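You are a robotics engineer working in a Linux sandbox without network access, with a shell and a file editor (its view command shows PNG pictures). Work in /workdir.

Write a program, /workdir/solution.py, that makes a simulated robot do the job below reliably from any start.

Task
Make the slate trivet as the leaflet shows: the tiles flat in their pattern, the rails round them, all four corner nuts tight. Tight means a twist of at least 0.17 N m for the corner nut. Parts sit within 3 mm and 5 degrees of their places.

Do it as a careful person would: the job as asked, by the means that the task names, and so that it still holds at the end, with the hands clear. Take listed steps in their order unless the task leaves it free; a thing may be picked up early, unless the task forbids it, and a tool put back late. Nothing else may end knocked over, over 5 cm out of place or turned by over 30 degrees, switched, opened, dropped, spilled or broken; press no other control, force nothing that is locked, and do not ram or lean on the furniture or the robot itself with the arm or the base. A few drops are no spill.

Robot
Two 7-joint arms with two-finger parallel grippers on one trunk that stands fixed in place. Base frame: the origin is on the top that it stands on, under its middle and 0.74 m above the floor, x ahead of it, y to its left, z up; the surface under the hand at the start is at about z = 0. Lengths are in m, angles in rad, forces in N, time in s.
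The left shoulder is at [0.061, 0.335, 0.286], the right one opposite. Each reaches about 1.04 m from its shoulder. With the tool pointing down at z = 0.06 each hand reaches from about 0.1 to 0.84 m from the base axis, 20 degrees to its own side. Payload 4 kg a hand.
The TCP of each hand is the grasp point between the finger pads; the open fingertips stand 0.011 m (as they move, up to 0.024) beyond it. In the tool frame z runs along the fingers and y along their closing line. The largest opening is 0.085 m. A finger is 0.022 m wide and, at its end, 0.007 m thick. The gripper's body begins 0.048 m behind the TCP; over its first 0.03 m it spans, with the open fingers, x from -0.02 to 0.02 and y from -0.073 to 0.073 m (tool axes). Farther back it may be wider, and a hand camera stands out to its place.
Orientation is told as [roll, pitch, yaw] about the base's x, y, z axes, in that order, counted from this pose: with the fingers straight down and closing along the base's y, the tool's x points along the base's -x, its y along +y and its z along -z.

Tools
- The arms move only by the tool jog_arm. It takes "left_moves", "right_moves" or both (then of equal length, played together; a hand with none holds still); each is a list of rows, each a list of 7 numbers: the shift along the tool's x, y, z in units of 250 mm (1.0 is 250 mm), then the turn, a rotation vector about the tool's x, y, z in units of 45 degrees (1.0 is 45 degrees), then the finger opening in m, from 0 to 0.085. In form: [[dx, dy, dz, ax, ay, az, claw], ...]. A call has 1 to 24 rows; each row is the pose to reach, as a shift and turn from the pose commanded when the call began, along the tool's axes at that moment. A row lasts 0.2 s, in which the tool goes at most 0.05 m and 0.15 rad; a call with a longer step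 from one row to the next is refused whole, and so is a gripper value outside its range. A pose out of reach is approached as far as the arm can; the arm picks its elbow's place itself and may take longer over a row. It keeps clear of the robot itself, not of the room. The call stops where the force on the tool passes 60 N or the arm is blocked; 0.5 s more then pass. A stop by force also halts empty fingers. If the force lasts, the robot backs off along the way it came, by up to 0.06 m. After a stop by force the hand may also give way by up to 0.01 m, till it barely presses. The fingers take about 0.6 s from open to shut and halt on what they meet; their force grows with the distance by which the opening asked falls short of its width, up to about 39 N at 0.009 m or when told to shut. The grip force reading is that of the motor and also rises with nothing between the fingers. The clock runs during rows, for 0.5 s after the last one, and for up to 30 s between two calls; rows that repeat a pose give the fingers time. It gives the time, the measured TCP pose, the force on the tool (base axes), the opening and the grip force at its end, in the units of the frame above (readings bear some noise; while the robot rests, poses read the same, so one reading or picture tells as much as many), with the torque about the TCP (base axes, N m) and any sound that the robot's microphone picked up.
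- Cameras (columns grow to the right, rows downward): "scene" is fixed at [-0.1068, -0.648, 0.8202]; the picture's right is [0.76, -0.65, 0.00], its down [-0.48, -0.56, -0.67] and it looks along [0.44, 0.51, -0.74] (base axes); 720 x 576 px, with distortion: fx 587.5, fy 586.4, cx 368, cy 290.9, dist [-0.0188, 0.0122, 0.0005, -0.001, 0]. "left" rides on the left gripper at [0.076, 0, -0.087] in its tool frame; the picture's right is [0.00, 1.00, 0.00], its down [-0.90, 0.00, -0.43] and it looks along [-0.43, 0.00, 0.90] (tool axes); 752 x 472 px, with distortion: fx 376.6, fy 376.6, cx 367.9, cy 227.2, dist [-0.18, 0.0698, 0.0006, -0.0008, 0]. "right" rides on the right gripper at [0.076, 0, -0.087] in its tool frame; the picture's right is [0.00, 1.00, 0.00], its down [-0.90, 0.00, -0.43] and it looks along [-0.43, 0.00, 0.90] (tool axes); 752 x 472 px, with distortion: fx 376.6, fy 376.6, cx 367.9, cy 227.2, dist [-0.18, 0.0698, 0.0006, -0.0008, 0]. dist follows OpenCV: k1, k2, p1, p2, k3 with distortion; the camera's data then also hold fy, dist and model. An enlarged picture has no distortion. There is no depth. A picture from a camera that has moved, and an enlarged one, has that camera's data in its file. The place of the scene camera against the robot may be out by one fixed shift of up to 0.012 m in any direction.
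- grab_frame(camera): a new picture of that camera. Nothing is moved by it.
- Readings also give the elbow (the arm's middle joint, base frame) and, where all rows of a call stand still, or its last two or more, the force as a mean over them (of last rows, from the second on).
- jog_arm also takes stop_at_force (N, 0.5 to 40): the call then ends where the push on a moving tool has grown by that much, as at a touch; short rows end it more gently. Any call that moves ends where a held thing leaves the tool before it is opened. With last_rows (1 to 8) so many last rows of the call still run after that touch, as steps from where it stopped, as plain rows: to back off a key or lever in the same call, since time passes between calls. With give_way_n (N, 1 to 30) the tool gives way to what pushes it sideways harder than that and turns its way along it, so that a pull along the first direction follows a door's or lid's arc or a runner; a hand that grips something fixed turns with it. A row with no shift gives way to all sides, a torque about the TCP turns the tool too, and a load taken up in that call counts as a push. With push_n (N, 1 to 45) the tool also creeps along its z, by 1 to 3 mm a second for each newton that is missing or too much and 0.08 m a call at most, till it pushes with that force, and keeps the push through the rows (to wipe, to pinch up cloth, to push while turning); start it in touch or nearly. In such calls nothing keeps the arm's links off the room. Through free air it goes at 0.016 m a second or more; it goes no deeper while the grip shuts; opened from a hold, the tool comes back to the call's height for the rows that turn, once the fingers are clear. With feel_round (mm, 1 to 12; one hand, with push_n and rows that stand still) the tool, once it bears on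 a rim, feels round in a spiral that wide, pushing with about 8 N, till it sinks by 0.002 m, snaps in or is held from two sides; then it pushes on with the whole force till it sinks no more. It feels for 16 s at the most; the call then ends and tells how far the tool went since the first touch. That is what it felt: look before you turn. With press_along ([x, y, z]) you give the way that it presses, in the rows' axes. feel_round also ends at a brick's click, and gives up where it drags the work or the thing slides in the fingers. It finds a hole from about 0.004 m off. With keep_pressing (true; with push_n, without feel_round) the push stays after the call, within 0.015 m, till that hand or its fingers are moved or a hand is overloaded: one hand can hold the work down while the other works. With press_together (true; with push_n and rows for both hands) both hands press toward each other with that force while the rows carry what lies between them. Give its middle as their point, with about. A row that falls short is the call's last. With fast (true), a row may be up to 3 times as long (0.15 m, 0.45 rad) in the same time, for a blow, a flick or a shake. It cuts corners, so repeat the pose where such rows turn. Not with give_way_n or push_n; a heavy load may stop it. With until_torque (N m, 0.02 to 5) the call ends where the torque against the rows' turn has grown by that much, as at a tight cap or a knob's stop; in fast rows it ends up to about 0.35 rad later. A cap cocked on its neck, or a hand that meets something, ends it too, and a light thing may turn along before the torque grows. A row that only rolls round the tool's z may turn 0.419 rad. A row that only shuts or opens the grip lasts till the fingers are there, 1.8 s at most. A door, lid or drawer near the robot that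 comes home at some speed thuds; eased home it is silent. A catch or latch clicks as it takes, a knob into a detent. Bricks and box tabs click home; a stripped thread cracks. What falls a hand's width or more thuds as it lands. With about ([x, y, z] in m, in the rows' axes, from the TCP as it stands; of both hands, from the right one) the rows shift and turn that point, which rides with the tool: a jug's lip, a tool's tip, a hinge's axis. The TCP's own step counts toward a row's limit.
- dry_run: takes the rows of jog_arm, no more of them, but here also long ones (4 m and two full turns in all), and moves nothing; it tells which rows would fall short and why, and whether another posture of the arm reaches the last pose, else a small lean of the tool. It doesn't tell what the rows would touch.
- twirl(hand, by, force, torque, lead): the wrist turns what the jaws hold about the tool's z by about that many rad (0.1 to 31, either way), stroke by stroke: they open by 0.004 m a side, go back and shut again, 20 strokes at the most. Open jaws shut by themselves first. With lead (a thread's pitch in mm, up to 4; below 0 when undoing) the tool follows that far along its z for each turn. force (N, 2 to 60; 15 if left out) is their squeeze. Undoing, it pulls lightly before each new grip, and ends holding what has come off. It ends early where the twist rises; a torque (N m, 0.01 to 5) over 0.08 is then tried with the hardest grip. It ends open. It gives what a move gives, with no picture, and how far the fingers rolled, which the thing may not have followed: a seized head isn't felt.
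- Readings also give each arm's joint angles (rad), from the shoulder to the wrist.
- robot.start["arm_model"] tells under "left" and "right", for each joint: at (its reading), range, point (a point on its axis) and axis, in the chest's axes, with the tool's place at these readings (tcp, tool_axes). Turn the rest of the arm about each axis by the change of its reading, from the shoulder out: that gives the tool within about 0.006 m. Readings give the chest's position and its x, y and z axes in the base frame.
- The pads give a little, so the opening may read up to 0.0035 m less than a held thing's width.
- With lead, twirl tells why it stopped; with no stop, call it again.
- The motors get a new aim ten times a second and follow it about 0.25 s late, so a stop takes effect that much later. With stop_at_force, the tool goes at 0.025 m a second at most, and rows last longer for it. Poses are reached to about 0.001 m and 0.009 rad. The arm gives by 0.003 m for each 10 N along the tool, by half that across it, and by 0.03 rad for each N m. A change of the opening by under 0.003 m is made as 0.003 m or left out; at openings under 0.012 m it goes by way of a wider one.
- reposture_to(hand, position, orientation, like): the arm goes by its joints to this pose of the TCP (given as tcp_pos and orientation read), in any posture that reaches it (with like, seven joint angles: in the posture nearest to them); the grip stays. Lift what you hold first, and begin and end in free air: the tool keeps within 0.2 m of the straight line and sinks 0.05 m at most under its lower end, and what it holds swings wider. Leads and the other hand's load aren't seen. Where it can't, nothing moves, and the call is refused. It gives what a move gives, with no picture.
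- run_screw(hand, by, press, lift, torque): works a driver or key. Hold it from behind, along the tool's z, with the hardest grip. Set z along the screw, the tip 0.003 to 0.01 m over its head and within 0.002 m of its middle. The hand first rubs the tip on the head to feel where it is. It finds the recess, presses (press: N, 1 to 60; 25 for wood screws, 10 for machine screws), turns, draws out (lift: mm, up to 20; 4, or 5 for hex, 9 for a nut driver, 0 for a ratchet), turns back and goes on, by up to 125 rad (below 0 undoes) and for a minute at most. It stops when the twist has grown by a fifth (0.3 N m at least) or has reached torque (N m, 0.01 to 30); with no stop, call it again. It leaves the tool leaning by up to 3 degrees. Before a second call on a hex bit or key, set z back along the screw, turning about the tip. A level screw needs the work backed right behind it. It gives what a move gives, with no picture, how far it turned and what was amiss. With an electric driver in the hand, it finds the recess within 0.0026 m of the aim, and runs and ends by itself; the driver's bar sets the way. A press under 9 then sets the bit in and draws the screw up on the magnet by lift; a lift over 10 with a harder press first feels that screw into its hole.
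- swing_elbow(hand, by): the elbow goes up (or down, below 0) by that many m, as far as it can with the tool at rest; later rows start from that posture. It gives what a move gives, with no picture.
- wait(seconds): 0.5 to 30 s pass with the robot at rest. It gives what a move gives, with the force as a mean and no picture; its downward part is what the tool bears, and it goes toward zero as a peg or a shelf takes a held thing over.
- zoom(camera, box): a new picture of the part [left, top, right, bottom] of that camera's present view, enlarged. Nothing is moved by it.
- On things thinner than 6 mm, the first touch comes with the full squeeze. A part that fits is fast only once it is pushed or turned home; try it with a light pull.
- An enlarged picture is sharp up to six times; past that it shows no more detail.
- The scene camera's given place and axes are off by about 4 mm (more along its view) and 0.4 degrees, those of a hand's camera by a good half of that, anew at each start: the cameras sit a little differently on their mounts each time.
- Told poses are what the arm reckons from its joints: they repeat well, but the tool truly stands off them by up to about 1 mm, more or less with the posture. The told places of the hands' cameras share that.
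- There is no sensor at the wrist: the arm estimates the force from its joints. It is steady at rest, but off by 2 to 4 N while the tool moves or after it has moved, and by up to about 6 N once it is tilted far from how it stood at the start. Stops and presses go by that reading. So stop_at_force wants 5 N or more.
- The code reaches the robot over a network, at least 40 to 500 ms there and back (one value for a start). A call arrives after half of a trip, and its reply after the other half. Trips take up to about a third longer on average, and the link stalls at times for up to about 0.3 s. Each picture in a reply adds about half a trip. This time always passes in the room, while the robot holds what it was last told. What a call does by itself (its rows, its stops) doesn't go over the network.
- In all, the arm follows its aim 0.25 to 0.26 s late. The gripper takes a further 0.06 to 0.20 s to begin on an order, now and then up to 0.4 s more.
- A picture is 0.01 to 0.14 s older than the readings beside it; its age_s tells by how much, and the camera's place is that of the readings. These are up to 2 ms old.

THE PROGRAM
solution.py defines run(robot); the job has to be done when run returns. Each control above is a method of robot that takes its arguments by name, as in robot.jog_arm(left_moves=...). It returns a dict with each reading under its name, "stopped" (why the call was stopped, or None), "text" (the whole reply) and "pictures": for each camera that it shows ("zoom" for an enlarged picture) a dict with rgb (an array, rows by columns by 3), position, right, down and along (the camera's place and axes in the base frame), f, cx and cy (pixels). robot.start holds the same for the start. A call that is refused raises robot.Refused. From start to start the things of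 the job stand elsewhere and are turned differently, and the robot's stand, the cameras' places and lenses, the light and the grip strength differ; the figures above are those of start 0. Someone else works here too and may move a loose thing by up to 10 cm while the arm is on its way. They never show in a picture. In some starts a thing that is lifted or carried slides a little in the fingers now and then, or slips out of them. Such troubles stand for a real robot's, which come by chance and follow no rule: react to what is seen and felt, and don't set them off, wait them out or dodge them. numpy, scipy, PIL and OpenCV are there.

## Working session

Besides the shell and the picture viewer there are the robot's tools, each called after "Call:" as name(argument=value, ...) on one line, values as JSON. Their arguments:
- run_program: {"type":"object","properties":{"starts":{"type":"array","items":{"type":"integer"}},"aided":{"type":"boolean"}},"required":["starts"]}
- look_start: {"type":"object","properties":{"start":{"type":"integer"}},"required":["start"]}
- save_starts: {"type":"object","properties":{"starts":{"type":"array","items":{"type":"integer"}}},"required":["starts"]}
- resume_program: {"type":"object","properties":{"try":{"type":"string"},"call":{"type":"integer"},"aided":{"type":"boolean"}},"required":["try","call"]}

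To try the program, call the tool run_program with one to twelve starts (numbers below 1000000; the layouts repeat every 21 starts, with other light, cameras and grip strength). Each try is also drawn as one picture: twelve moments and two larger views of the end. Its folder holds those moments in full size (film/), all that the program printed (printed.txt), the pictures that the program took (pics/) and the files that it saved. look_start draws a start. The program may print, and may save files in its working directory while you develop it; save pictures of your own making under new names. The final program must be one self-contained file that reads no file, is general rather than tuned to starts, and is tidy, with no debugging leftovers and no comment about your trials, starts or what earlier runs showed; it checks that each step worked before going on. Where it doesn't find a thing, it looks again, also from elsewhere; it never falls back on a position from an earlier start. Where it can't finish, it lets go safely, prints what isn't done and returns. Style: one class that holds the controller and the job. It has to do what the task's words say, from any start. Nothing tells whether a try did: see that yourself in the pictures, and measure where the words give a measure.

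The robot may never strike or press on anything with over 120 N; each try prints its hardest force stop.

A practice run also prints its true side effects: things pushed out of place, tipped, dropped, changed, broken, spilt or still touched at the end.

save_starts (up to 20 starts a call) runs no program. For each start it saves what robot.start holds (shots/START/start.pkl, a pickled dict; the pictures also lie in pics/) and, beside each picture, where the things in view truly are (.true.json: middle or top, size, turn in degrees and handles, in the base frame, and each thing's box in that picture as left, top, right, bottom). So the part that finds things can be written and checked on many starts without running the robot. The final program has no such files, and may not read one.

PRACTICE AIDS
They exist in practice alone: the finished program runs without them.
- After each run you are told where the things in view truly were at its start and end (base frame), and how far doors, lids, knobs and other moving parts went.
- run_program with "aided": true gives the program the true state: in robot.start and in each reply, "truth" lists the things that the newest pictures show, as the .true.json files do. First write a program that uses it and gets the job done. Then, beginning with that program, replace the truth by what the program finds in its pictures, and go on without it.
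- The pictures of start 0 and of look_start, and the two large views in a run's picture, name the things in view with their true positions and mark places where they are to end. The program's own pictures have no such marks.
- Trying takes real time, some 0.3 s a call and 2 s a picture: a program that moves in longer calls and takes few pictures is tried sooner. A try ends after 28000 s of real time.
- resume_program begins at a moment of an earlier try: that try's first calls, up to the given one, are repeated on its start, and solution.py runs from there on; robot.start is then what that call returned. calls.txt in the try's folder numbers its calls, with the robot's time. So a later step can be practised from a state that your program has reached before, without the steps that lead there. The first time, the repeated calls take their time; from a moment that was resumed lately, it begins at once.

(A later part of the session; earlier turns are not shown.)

```bash
cd /workdir; cat src/b_vision.py
```

```text
# ---------------------------------------------------------------- pictures

# Tones are the logs of brightness, of red over blue and of red over green.
TONE_MIX = np.array([[1 / 3, 1, 1], [1 / 3, 0, -1], [1 / 3, -1, 0]], np.float32)
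STEP = 0.5


def make_view(picture, frame=None):
    """A picture with its camera."""
    if frame is None:
        frame = np.eye(4)
        axes = np.array([picture["right"], picture["down"], picture["along"]], float).T
        frame[:3, :3] = Rotation.from_matrix(axes).as_matrix()
        frame[:3, 3] = picture["position"]
    rgb = np.asarray(picture["rgb"], np.float32) + 12
    return Item(light=rgb ** 1.8, tones=np.log(rgb) @ TONE_MIX, frame=frame, blocked=np.zeros(rgb.shape[:2], np.uint8),
                focal=np.array([picture["f"], picture.get("fy", picture["f"])], float),
                centre=np.array([picture["cx"], picture["cy"]], float),
                dist=np.array(picture.get("dist", np.zeros(5)), float))


def project(view, points):
    """Pixels of points given in the base frame; what is behind the camera lands far outside."""
    local = (points - view.frame[:3, 3]) @ view.frame[:3, :3]
    depth = np.maximum(local[..., 2], 1e-3)
    x, y = np.clip(local[..., 0] / depth, -4, 4), np.clip(local[..., 1] / depth, -4, 4)
    k1, k2, p1, p2, k3 = view.dist
    rr = x * x + y * y
    held = np.minimum(rr, 2.2)
    radial = 1 + held * (k1 + held * (k2 + held * k3))
    bent = np.stack([x * radial + 2 * p1 * x * y + p2 * (rr + 2 * x * x),
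                     y * radial + p1 * (rr + 2 * y * y) + 2 * p2 * x * y], -1)
    return np.where(local[..., 2:] > 1e-3, bent * view.focal + view.centre, -1e4)


def on_level(view, pixels, z):
    """Where the rays through these pixels meet the level z."""
    matrix = np.array([[view.focal[0], 0, view.centre[0]], [0, view.focal[1], view.centre[1]], [0, 0, 1]])
    flat = cv2.undistortPointsIter(np.asarray(pixels, float).reshape(-1, 1, 2), matrix, view.dist, None, None,
                                   (3, 30, 1e-8)).reshape(-1, 2)
    rays = np.c_[flat, np.ones(len(flat))] @ view.frame[:3, :3].T
    return view.frame[:3, 3] + rays * ((z - view.frame[2, 3]) / np.minimum(rays[:, 2], -1e-3))[:, None]


def in_sight(view, pixels, border=4):
    height, width = view.blocked.shape
    x, y = pixels[..., 0], pixels[..., 1]
    inside = (x >= border) & (x < width - border) & (y >= border) & (y < height - border)
    return inside & (view.blocked[np.clip(y, 0, height - 1).astype(int), np.clip(x, 0, width - 1).astype(int)] == 0)


def sample(image, pixels):
    grid = pixels.reshape(pixels.shape[0], -1, 2).astype(np.float32)
    values = cv2.remap(image, grid, None, cv2.INTER_LINEAR, borderMode=cv2.BORDER_REPLICATE)
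    return values.reshape(*pixels.shape[:-1], *image.shape[2:])


def block_out(view, corners, grow=0):
    """Mark the convex hull of these points as hidden."""
    ahead = (corners - view.frame[:3, 3]) @ view.frame[:3, 2] > 0.01
    if ahead.sum() >= 3:
        hull = cv2.convexHull(project(view, corners[ahead]).round().astype(np.int32))
        cv2.fillConvexPoly(view.blocked, hull, 1)
        if grow:
            cv2.polylines(view.blocked, [hull], True, 1, 2 * grow)


def block_fingers(view, tool, opening):
    grow = int(round(view.focal[0] / 110))
    for solid in finger_solids(tool, opening):
        block_out(view, solid.corners, grow)
    side, tip = opening / 2, tip_length(opening)
    inner = [(0.014, side + 0.002, tip - 0.04), (0.014, side + 0.014, tip - 0.04), (0.019, 0.006, -0.075), (0.019, 0.025, -0.075)]
    outer = [(0.014, side + 0.01, tip - 0.047), (0.014, side + 0.031, tip - 0.046), (0.014, 0.025, -0.075), (0.014, 0.066, -0.075)]
    palm = [(0.0375, y, z) for y in (0, 0.015) for z in (-0.0646, -0.075)]
    for link, sign in itertools.product((inner, outer, palm), (1, -1)):
        block_out(view, carry(tool, [(face * x, sign * y, z) for x, y, z in link for face in (1, -1)]), grow)


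def block_balls(view, balls):
    """Mark what these balls (x, y, z, radius) hide."""
    for *centre, radius in balls:
        away = centre - view.frame[:3, 3]
        if np.linalg.norm(away) > 1.2 * radius:
            across = unit(np.cross(away, view.frame[:3, 1]))
            ring = circle(0, 0, radius / np.sqrt(1 - radius ** 2 / (away @ away)), 12)
            block_out(view, centre + ring @ np.array([across, unit(np.cross(away, across))]))


def visible_edges(view, model, frame, blockers):
    """The pieces of a model's edges that the camera sees, which of them form its outline, and what share of it."""
    eye = carry(inverse(frame), view.frame[:3, 3])
    edges = model.edges
    sight = unit(eye - edges[:, :3])
    first, second = (sight * edges[:, 7:10]).sum(1), (sight * edges[:, 10:13]).sum(1)
    outline = (first > 0) != (second > 0)
    keep = outline | (np.minimum(first, second) > 0.12)
    keep &= np.abs((sight * edges[:, 3:6]).sum(1)) < 0.9
    for solid in model.solids:
        keep &= ~hides(solid, edges[:, :3], eye, -2 * BEVEL)
    outline |= edges[:, 13] != EDGE
    facing = max(1, (keep & outline).sum())
    for sign in (-1, 1):
        ends = carry(frame, edges[:, :3] + sign * edges[:, 3:6] * edges[:, 6:7])
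        keep &= in_sight(view, project(view, ends))
        for solid in blockers:
            keep &= ~hides(solid, ends, view.frame[:3, 3], 0.0004)
    return edges[keep], outline[keep], (keep & outline).sum() / facing


def edge_pixels(view, edges, frame):
    """Nine pixels along each piece of edge, and its normal in the picture."""
    spread = np.linspace(-1, 1, 9)[None, :, None]
    pixels = project(view, carry(frame, edges[:, None, :3] + spread * (edges[:, 3:6] * edges[:, 6:7])[:, None]))
    along = unit(pixels[:, -1] - pixels[:, 0])
    return pixels, np.c_[-along[:, 1], along[:, 0]]


def edge_responses(view, edges, pixels, normals, reach):
    """The contrast found across each piece of edge at each offset."""
    pad, count = 8, int(np.ceil(reach / STEP))
    offsets = np.arange(-count - pad, count + pad + 1) * STEP
    spots = pixels[:, None] + offsets[None, :, None, None] * normals[:, None, None]
    profile = sample(view.light, spots).mean(2)
    level = ndimage.uniform_filter1d(ndimage.maximum_filter1d(profile, 2 * pad + 1, axis=1), 3, axis=1)
    slopes = ndimage.gaussian_filter1d(profile, 1.5, axis=1, order=1) / level
    steps = 4 * np.linalg.norm(slopes @ TONE_MIX * (1, 1.6, 2.2), axis=2)
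    lines = 14 * (ndimage.gaussian_filter1d(profile, 2.0, axis=1, order=2) / level).mean(2)
    response = np.where(edges[:, 13:] == LINE, np.maximum(lines, 0), steps) * in_sight(view, spots[:, :, 4], 1)
    return offsets[pad:-pad], response[:, pad:-pad]


def best_match(jacobian, strengths, offsets, slack, finest):
    """The change of pose that lays most edge pieces on found edges, by a search from coarse to fine."""
    dice, index = np.random.default_rng(0), np.arange(len(jacobian))
    changes = np.vstack([np.zeros(6), dice.normal(size=(1500, 6)) * slack])
    width = max(finest, offsets[-1] / 6)
    while True:
        span = int(np.ceil(1.5 * width / STEP))
        dome = -0.4 * (np.arange(-span, span + 1) * STEP / width) ** 2
        near = ndimage.grey_dilation(strengths, structure=dome[None], mode="constant").clip(0)
        near[:, [0, -1]] = 0
        bins = np.clip((changes @ jacobian.T - offsets[0]) / STEP + 0.5, 0, len(offsets) - 1).astype(int)
        score = near[index, bins].sum(1) - 0.15 * ((changes / slack) ** 2).sum(1)
        changes = changes[np.argsort(-score)[:50]]
        if width <= finest:
            return changes[0]
        scaled = jacobian * slack / (0.6 * width)
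        spread = np.linalg.cholesky(np.linalg.inv(scaled.T @ scaled / len(scaled) + 4 * np.eye(6)))
        changes = np.vstack([changes, changes.repeat(30, 0) + dice.normal(size=(1500, 6)) @ spread.T * slack])
        width = max(finest, 0.6 * width)


def fit(view, model, frame, slack, blockers=()):
    """Fit a model to the edges of a picture.

    slack gives, for each shift and turn in the model's own axes, how far the guess may be out.
    The result holds the pose, the share of the outline that was found, and the pose's uncertainty.
    """
    slack, start = np.maximum(np.array(slack, float), 1e-7), frame
    finest = max(0.7, 0.00025 * view.focal[0] / np.linalg.norm(frame[:3, 3] - view.frame[:3, 3]))
    for stage, leeway in enumerate((slack, slack / 4, slack * 0)):
        edges, outline, whole = visible_edges(view, model, frame, blockers)
        if outline.sum() < 4:
            return Item(frame=start, share=0.0, whole=0.0, seen=0, doubt=slack)
        pixels, normals = edge_pixels(view, edges, frame)
        nudges = [project(view, carry(frame @ screw(1e-5 * axis), edges[:, :3])) for axis in np.eye(6)]
        jacobian = np.stack([((nudged - pixels[:, 4]) * normals).sum(1) / 1e-5 for nudged in nudges], 1)
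        reach = min(70, 2.2 * np.linalg.norm(jacobian * leeway, axis=1).max() + 3 * finest)
        offsets, response = edge_responses(view, edges, pixels, normals, reach)
        peaks = np.where(response >= ndimage.maximum_filter1d(response, 3), response, 0)
        strengths = peaks ** 2 / (peaks ** 2 + 0.1 ** 2) * np.where(outline, 1.0, 0.4)[:, None]
        if stage < 2:
            frame = frame @ screw(best_match(jacobian, strengths, offsets, leeway, finest))
    drift, change, index = unscrew(inverse(start) @ frame), np.zeros(6), np.arange(len(edges))
    for _ in range(6):
        nearness = np.exp(-0.5 * ((offsets - (jacobian @ change)[:, None]) / finest) ** 2)
        best = np.clip((strengths * nearness).argmax(1), 1, len(offsets) - 2)
        before, peak, after = (response[index, best + k] for k in (-1, 0, 1))
        found = offsets[best] + STEP * np.clip(0.5 * (before - after) / np.minimum(before - 2 * peak + after, -1e-6), -1, 1)
        miss = (found - jacobian @ change) / finest
        weight = strengths[index, best] / (1 + miss ** 2) ** 2 / finest ** 2
        normal = jacobian.T @ (weight[:, None] * jacobian) + np.diag(1 / slack ** 2)
        change = np.linalg.solve(normal, jacobian.T @ (weight * found) - drift / slack ** 2)
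    good = (np.abs(miss) < 1.6) & (peaks[index, best] > 0.06)
    # A long part matches along its sides wherever it slides, so the least supported direction caps the share.
    across = unit(jacobian[:, :2])
    weakest = eigvalsh(*(across[pieces].T @ across[pieces] + 1.5 * np.eye(2) for pieces in (good & outline, outline)))[0]
    return Item(frame=frame @ screw(change), share=min(good[outline].mean(), weakest + 0.3), whole=whole, edges=edges,
                seen=int(outline.sum()), good=good, outline=outline, normals=normals, weakest=weakest,
                pixels=pixels[:, 4] + normals * found[:, None], doubt=np.sqrt(np.diag(np.linalg.inv(normal))))


def misses(view, result, frame):
    """By how many millimetres the edges found in a fit miss the model, were it at this pose."""
    points = carry(frame, result.edges[result.good, :3])
    across = ((project(view, points) - result.pixels[result.good]) * result.normals[result.good]).sum(1)
    return 1000 * across * np.linalg.norm(points - view.frame[:3, 3], axis=1) / view.focal[0]
```

```bash
cd /workdir; cat src/c_find.py
```

```text
# ---------------------------------------------------------------- finding things

# Lowest and highest tones of each thing against the bare table.
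COLOURS = {name: np.array(ranges).T for name, ranges in {
    "table": [(-0.5, 0.25), (-0.08, 0.1), (-0.05, 0.05)],
    "board": [(-0.65, -0.1), (0.36, 0.68), (0.12, 0.28)],
    "long rail": [(-1.6, -0.3), (0.25, 0.95), (0.22, 0.65)],
    "short rail": [(-1.6, -0.3), (0.25, 0.95), (0.22, 0.65)],
    "orange tile": [(-0.85, -0.25), (0.55, 1.1), (0.29, 0.52)],
    "green tile": [(-1.2, -0.15), (-0.2, 0.05), (-0.35, -0.11)],
    "beige tile": [(-0.6, 0.05), (0.14, 0.31), (0.02, 0.13)],
    "grey tile": [(-0.62, -0.2), (-0.18, -0.045), (-0.05, 0.03)],
    "black tile": [(-2.2, -0.72), (-0.15, 0.08), (-0.05, 0.07)],
    "nut": [(-1.7, 0.5), (0.3, 1.5), (-0.05, 0.38)],
}.items()}


def likeness(name, tones):
    low, high = COLOURS[name]
    return np.clip(np.minimum(tones - low, high - tones) / (0.2, 0.065, 0.05) + 1, 0, 1).min(-1)


def table_tint(view):
    """The tones of the bare table: the least warm of the bright colours in the picture."""
    tones = view.tones[::4, ::4][view.blocked[::4, ::4] == 0]
    tones = tones[tones[:, 0] > np.percentile(tones[:, 0], 95) - 0.4]
    return np.median(tones[np.abs(tones[:, 1] - np.percentile(tones[:, 1], 15)) < 0.08], 0)


def lighting(tones):
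    """How bright the bare table would be where the table or the board shows these tones."""
    return tones[..., 0] + 0.35 * np.clip(tones[..., 1] / 0.5, 0, 1)


def chart(view, z, middle, radius, cell):
    """A picture laid out on the level z as seen from straight above, in tones against the table."""
    steps = np.arange(-radius, radius, cell)
    points = np.dstack(np.meshgrid(middle[0] + steps, middle[1] + steps, [z]))
    pixels = project(view, points)
    seen = in_sight(view, pixels) & (unit(view.frame[:3, 3] - points)[..., 2] > 0.3)
    tones = sample(cv2.GaussianBlur(view.tones, (0, 0), 0.8), pixels) - view.tint.astype(np.float32)
    window = np.ones((2 * int(0.04 / cell) + 1,) * 2, np.uint8)
    light = cv2.dilate(np.where(seen, lighting(tones), -9).astype(np.float32), window)
    light = cv2.erode(np.where(seen, light, 9).astype(np.float32), window)
    bare = (seen & (np.abs(tones[..., 1]) < 0.1) & (tones[..., 0] > light - 0.1)).astype(np.float32)
    size = (int(0.12 / cell),) * 2
    tones[..., 1:] -= cv2.blur(tones[..., 1:] * bare[..., None], size) / (cv2.blur(bare, size)[..., None] + 0.05)
    tones[..., 0] -= np.maximum(light, -1.0)
    return Item(points=points, tones=tones, seen=seen, cell=cell)


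def best_places(plan, evidence, model, period, band, least):
    """Poses, best first, where the evidence fills a model's outline and is lacking round it."""
    size = np.linalg.norm(model.outline, axis=1).max()
    steps = np.arange(-int((size + band) / plan.cell) - 1, int((size + band) / plan.cell) + 2) * plan.cell
    grid, column = np.dstack(np.meshgrid(steps, steps, [0.0])), prism(model.outline, -1, 1)
    yaws = np.linspace(0, period, max(1, int(period * size / (0.7 * band))), endpoint=False)
    best, best_yaw = np.full(evidence.shape, -1.0, np.float32), np.zeros(evidence.shape)
    for yaw in yaws:
        distance = outside(placed(column, pose(yaw=yaw)), grid)
        inner, outer = distance < -0.15 * band, (distance > 0.3 * band) & (distance < 1.2 * band)
        kernel = (inner / inner.sum() - outer / outer.sum()).astype(np.float32)
        score = cv2.filter2D(evidence.astype(np.float32), -1, kernel, borderType=cv2.BORDER_CONSTANT)
        best_yaw[score > best] = yaw
        best = np.maximum(best, score)
    peaks = np.argwhere((best > least) & (best >= ndimage.maximum_filter(best, int(0.025 / plan.cell))))
    peaks = sorted(map(tuple, peaks), key=lambda peak: -best[peak])
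    return [pose(*plan.points[peak][:2], 0, best_yaw[peak]) for peak in peaks[:8]]


def colour_fit(view, name, frame):
    """How well a part's top has its colour, how far that runs on past a side, and how bare its surroundings are."""
    model = KINDS[name].shape
    outline, normals = model.outline, model.body.normals[:-2, :2]
    middles = (outline + np.roll(outline, -1, 0)) / 2

    def tones_at(points, z):
        pixels = project(view, carry(frame, np.c_[points, np.full(len(points), z)]))
        return sample(view.tones, pixels[None])[0] - view.tint, in_sight(view, pixels)

    ring, seen = tones_at(np.vstack([p + d * normals for p in (outline, middles) for d in (0.014, 0.024)]), 0)
    top, shown = tones_at(np.vstack([f * p for p in (outline, middles) for f in (0.45, 0.6, 0.75)]), model.top)
    if seen.sum() < 4 or shown.sum() < 4:
        return 0.0, 1.0, 0.0
    white = np.array([np.percentile(lighting(ring[seen]), 70), 0, 0])
    bare = np.maximum(likeness("table", ring[seen] - white), likeness("board", ring[seen] - white))
    beyond = [tones_at(middles + 0.008 * normals, z) for z in (0, model.top)]
    spill = np.min([likeness(name, tones - white) * visible for tones, visible in beyond], 0)
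    return likeness(name, top[shown] - white).mean(), spill.max(), bare.mean() * (white[0] > -0.9)


def hue_fit(view, name, frame):
    """How much of a part's top has its hue, however bright it is."""
    model = KINDS[name].shape
    ring = np.vstack([model.outline, (model.outline + np.roll(model.outline, -1, 0)) / 2])
    points = np.vstack([np.c_[share * ring, np.full(len(ring), model.top)] for share in (0.45, 0.6, 0.75)])
    pixels = project(view, carry(frame, points))
    tones = sample(view.tones, pixels[None])[0][in_sight(view, pixels)] - view.tint
    tones[:, 0] = COLOURS[name][:, 0].mean()
    return likeness(name, tones).mean() if len(tones) else 0.0


def find_parts(view, names, middle, radius, level=0.0, blockers=()):
    """The parts of these kinds that lie on a level within a square round the middle."""
    plan, found = chart(view, level + 0.008, middle, radius, 0.002), []
    for name in names:
        kind = KINDS[name]
        size = np.abs(kind.shape.outline).max()
        slack = (max(0.003, 0.08 * size), 0.003, 0.0005, 0, 0, min(0.08, 0.002 / size) if kind.period else 0)
        for guess in best_places(plan, likeness(name, plan.tones) * plan.seen, kind.shape, kind.period, 0.009, 0.42):
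            result = fit(view, kind.shape, raised(guess, level), slack, blockers)
            match, spill, bare = colour_fit(view, name, result.frame)
            merit = result.share * result.whole * match * min(1.0, bare / 0.8) * (1 - 0.5 * spill)
            if result.share > 0.65 and result.whole > 0.85 and merit > 0.5:
                found.append(Item(name=name, frame=levelled(result.frame, level), merit=merit, size=size, slides=0))
    kept = []
    for part in sorted(found, key=lambda part: -part.merit - 3 * part.size):
        if not any(overlap(part, other) for other in kept):
            kept.append(part)
    return kept


def apart(part, other):
    return np.linalg.norm(part.frame[:2, 3] - other.frame[:2, 3])


def overlap(part, other):
    """Whether the middle of one of two parts lies within the other."""
    return any(outside(placed(prism(KINDS[a.name].shape.outline, -1, 1), levelled(a.frame)), b.frame[:3, 3]) < 0.003
               for a, b in ((part, other), (other, part)))


def fit_together(views, model, guess, slack, mounting):
    """Fit a thing that stands on the table to several pictures: its place and how many edges bear it out.

    The model's pose is the place times its mounting.
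    """
    spread = np.array([0.01, 0.01, 0.05])
    fits = [(view, fit(view, model, guess @ mounting, slack)) for view in views]
    fits = [(view, result) for view, result in fits if result.share > 0.45]

    def moved(change):
        return guess @ pose(change[0], change[1], 0, change[2])

    def misfit(change):
        rows = [view.trust * misses(view, result, moved(change) @ mounting) for view, result in fits]
        return np.concatenate(rows + [change / spread])

    change = least_squares(misfit, np.zeros(3), x_scale=spread, loss="soft_l1").x
    return moved(change), sum(view.trust * result.share ** 2 * result.seen for view, result in fits)


def find_board(views):
    """The pose of the bare board; None if it isn't seen."""
    plans = [chart(view, BOARD_HEIGHT, (0.35, 0), 0.6, 0.004) for view in views]
    weights = [plan.seen * view.trust for plan, view in zip(plans, views)]
    evidence = sum((2 * likeness("board", plan.tones) - 1) * weight for plan, weight in zip(plans, weights))
    found = [fit_together(views, BOARD, guess, (0.007, 0.007, 0, 0, 0, 0.04), pose(z=BOARD_HEIGHT))
             for guess in best_places(plans[0], evidence / (sum(weights) + 0.05), BOARD, np.pi, 0.014, 0.6)]
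    place, support = max(found, key=lambda pair: pair[1], default=(None, 0))
    return raised(place, BOARD_HEIGHT) if support > 25 else None


def drawing_score(views, stances):
    """For each x, y and yaw of the leaflet, how many drawings on white paper are seen where they should be."""
    cell = [(0, 0), (0.02, 0.01), (-0.02, 0.01), (0.02, -0.01), (-0.02, -0.01),
            (0.058, -0.02), (-0.058, -0.02), (0.058, 0.005), (-0.058, 0.005)]
    right, back, up = carry(PAGE_MOUNTING, [(x + dx, y + dy, 0) for x, y in PAGE_DRAWINGS for dx, dy in cell]).T
    x, y, yaw = stances.T[:, :, None]
    points = np.stack([x + right * np.cos(yaw) - back * np.sin(yaw), y + right * np.sin(yaw) + back * np.cos(yaw),
                       up + 0 * x], -1)
    total = 0
    for view in views:
        pixels = project(view, points).reshape(len(stances), -1, len(cell), 2)
        seen, tones = in_sight(view, pixels), sample(view.tones, pixels) - view.tint
        white = tones[..., 0] - 1.5 * np.abs(tones[..., 1])
        paper = np.where(seen[..., 5:], white[..., 5:], 1).min(2)
        ink = (np.clip((paper[..., None] - white[..., :5]) / 0.25 - 0.4, -0.5, 1) * seen[..., :5]).mean(2)
        total = total + (np.where(paper > -0.9, ink, -0.3) * seen[..., 5:].mean(2) ** 0.5).sum(1)
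    return total


def find_leaflet(views, board):
    """The middle of the leaflet's foot (y toward its back) along a side of the board; None if it isn't seen."""
    dice = np.random.default_rng(0)
    along, back, turn = dice.uniform((-0.25, 0.09, -0.35), (0.25, 0.28, 0.35), (16000, 3)).T
    side = dice.choice([-1, 1], len(along))
    feet = carry(board, np.c_[along, back * side, 0 * along])
    stances = np.c_[feet[:, :2], heading(board) + turn + np.pi * (side < 0)]
    for spread in np.outer((1, 1, 0.5, 0.25), (0.01, 0.01, 0.04)):
        stances = stances[np.argsort(-drawing_score(views, stances))[:100]]
        stances = np.vstack([stances, stances.repeat(20, 0) + dice.normal(size=(2000, 3)) * spread])
    scores = drawing_score(views, stances)
    if scores.max() < 4:
        return None
    x, y, yaw = stances[scores.argmax()]
    return fit_together(views, PAGE, pose(x, y, 0, yaw), (0.007, 0.003, 0.006, 0.008, 0.025, 0.012), PAGE_MOUNTING)[0]


def find_wall(views, leaflet):
    """The foot of the wall behind the leaflet (y into it), where the bright table ends; None if it isn't seen."""
    turns, depths = np.arange(-0.25, 0.25, 0.008), np.arange(0.12, 0.5, 0.004)
    grid = np.dstack(np.meshgrid(np.arange(-0.7, 0.7, 0.008), depths, [0.0]))
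    scores = np.zeros((len(turns), len(depths) - 4))
    for view, (k, turn) in itertools.product(views, enumerate(turns)):
        pixels = project(view, carry(leaflet @ pose(yaw=turn), grid))
        tones, seen = sample(view.tones, pixels) - view.tint, in_sight(view, pixels)
        drop = tones[:-4, :, 0] - np.minimum(tones[3:-1, :, 0], tones[4:, :, 0])
        table = (np.abs(tones[:-4, :, 1]) < 0.15) & (tones[:-4, :, 0] > -1.0)
        scores[k] += (np.clip(drop / 0.25 - 0.6, -0.6, 1) * table * seen[:-4] * seen[4:]).sum(1)
    k, row = np.unravel_index(scores.argmax(), scores.shape)
    return leaflet @ pose(yaw=turns[k]) @ pose(y=depths[row + 2]) if scores.max() > 15 else None
```

```bash
cd /workdir; cat src/d_arm.py
```

```text
# ---------------------------------------------------------------- the arms
#
# A station tells a tool's pose as its arm sees it: bearing and distance of the wrist from the shoulder, height of
# the TCP, roll (0 with the camera on the far side), lean outward and lean sideways.

BEARING, REACH, HEIGHT, ROLL, OUTWARD, SIDEWAYS = range(6)
EASY_POSTURE = np.array([0, 0.55, 0, 1.6, 0, np.pi - 2.15, 0])
JOINT_MARGINS = np.array([[0.1, 0.1, 0.1, 0.25, 0.1, 0.1, 0.1], [0.1, 0.1, 0.1, 0.02, 0.1, 0.1, 0.1]])


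def make_arm(hand, start):
    model, chest = start["arm_model"][hand], np.array(start["chest position"], float)
    axes, points, tool = unit(np.array(model["axis"])), np.array(model["point"]), pose(*model["tcp"])
    tool[:3, :3] = Rotation.from_matrix(np.transpose(model["tool_axes"])).as_matrix()
    return Item(hand=hand, chest=chest, axes=axes, points=points, zero=np.array(model["at"]), tool=tool,
                limits=np.transpose(model["range"]) + JOINT_MARGINS * [[1], [-1]], sign=np.sign(axes[0, 2]),
                shoulder=chest + (*points[0, :2], points[1, 2]), claw=WIDE_OPEN, load=None, mishaps=[],
                mount=np.eye(4), tint=None)


def kinematics(arm, angles):
    """For stacks of joint angles: a point on each joint's axis, the axes, and the tool's pose."""
    turn, shift, points, axes = np.tile(np.eye(3), (*angles.shape[:-1], 1, 1)), arm.chest, [], []
    for axis, point, by in zip(arm.axes, arm.points, np.moveaxis(angles - arm.zero, -1, 0)[..., None, None]):
        points.append(turn @ point + shift)
        axes.append(turn @ axis)
        cross = np.array([[0, -axis[2], axis[1]], [axis[2], 0, -axis[0]], [-axis[1], axis[0], 0]])
        turn = turn @ (np.eye(3) + np.sin(by) * cross + (1 - np.cos(by)) * (cross @ cross))
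        shift = points[-1] - turn @ point
    return np.stack(points, -2), np.stack(axes, -2), stacked(turn, shift) @ arm.tool


def stacked(turns, shifts):
    frames = np.tile(np.eye(4), (*shifts.shape[:-1], 1, 1))
    frames[..., :3, :3], frames[..., :3, 3] = turns, shifts
    return frames


def shortfall(tools, goals):
    """The shifts and (small) turns that are missing from tools to goals."""
    turns = np.cross(tools[..., :3, :3], goals[..., :3, :3], axis=-2).sum(-1) / 2
    return np.concatenate([goals[..., :3, 3] - tools[..., :3, 3], turns], -1)


def follow(arm, angles, path):
    """The joint angles along a path of tool poses: the arm moves its joints as little as it can."""
    out = []
    for goals in path:
        for _ in range(2):
            points, axes, tools = kinematics(arm, angles)
            rates = np.concatenate([np.cross(axes, tools[..., None, :3, 3] - points), axes], -1)
            pull = np.linalg.solve(rates.swapaxes(-1, -2) @ rates + 1e-5 * np.eye(6), shortfall(tools, goals)[..., None])
            angles = angles + np.clip((rates @ pull)[..., 0], -0.5, 0.5)
        out.append(angles)
    return np.array(out)


def reaches(arm, angles, goals, spare=0.0):
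    """Whether these joint angles reach the goals and keep this far within their limits."""
    missed = np.abs(shortfall(kinematics(arm, angles)[2], goals)).max(-1)
    return (missed < 0.003) & ((angles > arm.limits[0] + spare) & (angles < arm.limits[1] - spare)).all(-1)


def about_vertical(angles):
    return Rotation.from_rotvec(np.outer(angles, UP))


def tools_at(arm, stations):
    bearing, reach, height, roll, outward, sideways = stations.reshape(-1, 6).T
    lean = Rotation.from_rotvec(np.c_[sideways, -outward, 0 * roll])
    turns = (about_vertical(bearing) * lean * about_vertical(np.pi + roll)).as_matrix() @ TOOL_DOWN[:3, :3]
    wrists = arm.shoulder[:2] + reach[:, None] * np.c_[np.cos(bearing), np.sin(bearing)]
    return stacked(turns, np.c_[wrists + HAND_LENGTH * turns[:, :2, 2], height]).reshape(*stations.shape[:-1], 4, 4)


def stations_of(arm, tools):
    flat = tools.reshape(-1, 4, 4)
    wrists = flat[:, :3, 3] - HAND_LENGTH * flat[:, :3, 2] - arm.shoulder
    bearing = np.arctan2(wrists[:, 1], wrists[:, 0])
    local = about_vertical(-bearing).as_matrix() @ flat[:, :3, :3]
    lean = unit(np.cross(DOWN, local[:, :, 2])) * np.arccos(np.clip(-local[:, 2:, 2], -1, 1))
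    upright = Rotation.from_rotvec(-lean).as_matrix() @ local
    return np.c_[bearing, np.hypot(*wrists[:, :2].T), flat[:, 2, 3], np.arctan2(upright[:, 1, 0], upright[:, 0, 0]),
                 -lean[:, 1], lean[:, 0]].reshape(*tools.shape[:-2], 6)


def postures(arm, stations):
    """The joint angles with which an arm, its elbow up at first, arrives at these stations."""
    angles = EASY_POSTURE + np.outer(stations[:, BEARING], np.eye(7)[0] * arm.sign)
    steps = np.linspace(stations_of(arm, kinematics(arm, angles)[2]), stations, 8)[[1, 2, 3, 4, 5, 6, 7, 7]]
    return follow(arm, angles, tools_at(arm, steps))[-1]


def leg(arm, start, end):
    """The stations, a row apart, on the straight way from one station to another."""
    probe = tools_at(arm, np.linspace(start, end, 25))
    steps = shortfall(probe[:-1], probe[1:])
    rows = 24 * max(np.linalg.norm(steps[:, :3], axis=1).max() / ROW_SHIFT,
                    np.linalg.norm(steps[:, 3:], axis=1).max() / ROW_TURN)
    return np.linspace(start, end, int(np.ceil(rows - 0.01)) + 1)[1:]


def way_length(starts, ends):
    """About how many seconds the tool takes between stations."""
    return np.abs((ends - starts) * (2.5, 5, 5, 1.5, 1.5, 1.5)).max(-1)


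def beads(a, b, count, radius):
    """Balls (x, y, z, radius) strung from a to b; a and b may be stacks of points."""
    a, b = np.asarray(a, float)[..., None, :], np.asarray(b, float)[..., None, :]
    centres = a + (b - a) * np.linspace(0, 1, count)[:, None]
    return np.concatenate([centres, np.full((*centres.shape[:-1], 1), radius)], -1)


def hand_balls(opening):
    """Balls that cover a gripper and its camera, in tool axes."""
    tip, side = tip_length(opening), opening / 2
    pairs = [(0.006, side + 0.004, tip - 0.005, 0.006), (-0.006, side + 0.004, tip - 0.005, 0.006),
             (0, side + 0.006, tip - 0.022, 0.012), (0, side + 0.016, tip - 0.052, 0.018),
             (0, 0.044 + 0.25 * side, -0.066, 0.020), (0, 0.02, -0.07, 0.026),
             (0.082, 0.014, -0.098, 0.02), (0.082, 0.036, -0.098, 0.018), (0.055, 0.028, -0.15, 0.024)]
    single = [(0, 0, -0.1, 0.044), (-0.036, 0, -0.1, 0.018)] + [(0, 0, -z, 0.048) for z in (0.14, 0.18, 0.22, 0.26)]
    return np.array(single + [(x, sign * y, z, radius) for x, y, z, radius in pairs for sign in (1, -1)])


def load_balls(name, grip):
    """Balls along the outline of a held part, in tool axes."""
    model = KINDS[name].shape
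    ring = np.c_[model.outline, np.full(len(model.outline), model.top / 2)][::1 if KINDS[name].period else 6]
    points = np.vstack([np.linspace(a, b, 1 + int(np.linalg.norm(b - a) / 0.03), endpoint=False)
                        for a, b in zip(ring, np.roll(ring, -1, 0))])
    return np.c_[carry(inverse(grip), points), np.full(len(points), model.top / 2)]


def arm_balls(arm, angles, local):
    """Balls that cover an arm at stacks of joint angles, together with balls given in tool axes."""
    points, _, tools = kinematics(arm, angles)
    centres = local[:, :3] @ tools[..., :3, :3].swapaxes(-1, -2) + tools[..., None, :3, 3]
    hand = np.concatenate([centres, np.broadcast_to(local[:, 3:], (*centres.shape[:-1], 1))], -1)
    shoulder, elbow, wrist = np.moveaxis(points[..., [1, 3, 5], :], -2, 0)
    return np.concatenate([beads(shoulder, elbow, 8, 0.058)[..., 3:, :], beads(elbow, wrist, 7, 0.054)[..., 1:, :], hand], -2)


def stand_balls(shoulders):
    """Balls that cover the columns of the arms and the mast between them."""
    columns = [beads(shoulder * (1, 1, 0), shoulder, 8, 0.054) for shoulder in shoulders]
    mast = [beads((0, 0, 0.01), (0, 0, 0.05), 2, 0.056), beads((0.04, 0, 0.095), (-0.1, 0, 0.095), 5, 0.036),
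            beads((0.02, 0, 0.1), (-0.17, 0, 0.85), 22, 0.03)]
    return np.vstack(columns + mast)


def ball_gaps(balls, others):
    """How far each ball of a stack is from the nearest of the other balls."""
    nearest = (cdist(balls[..., :3].reshape(-1, 3), others[:, :3]) - others[:, 3]).min(1)
    return nearest.reshape(balls.shape[:-1]) - balls[..., 3]


def lowest(balls):
    return (balls[..., 2] - balls[..., 3]).min(-1)
```

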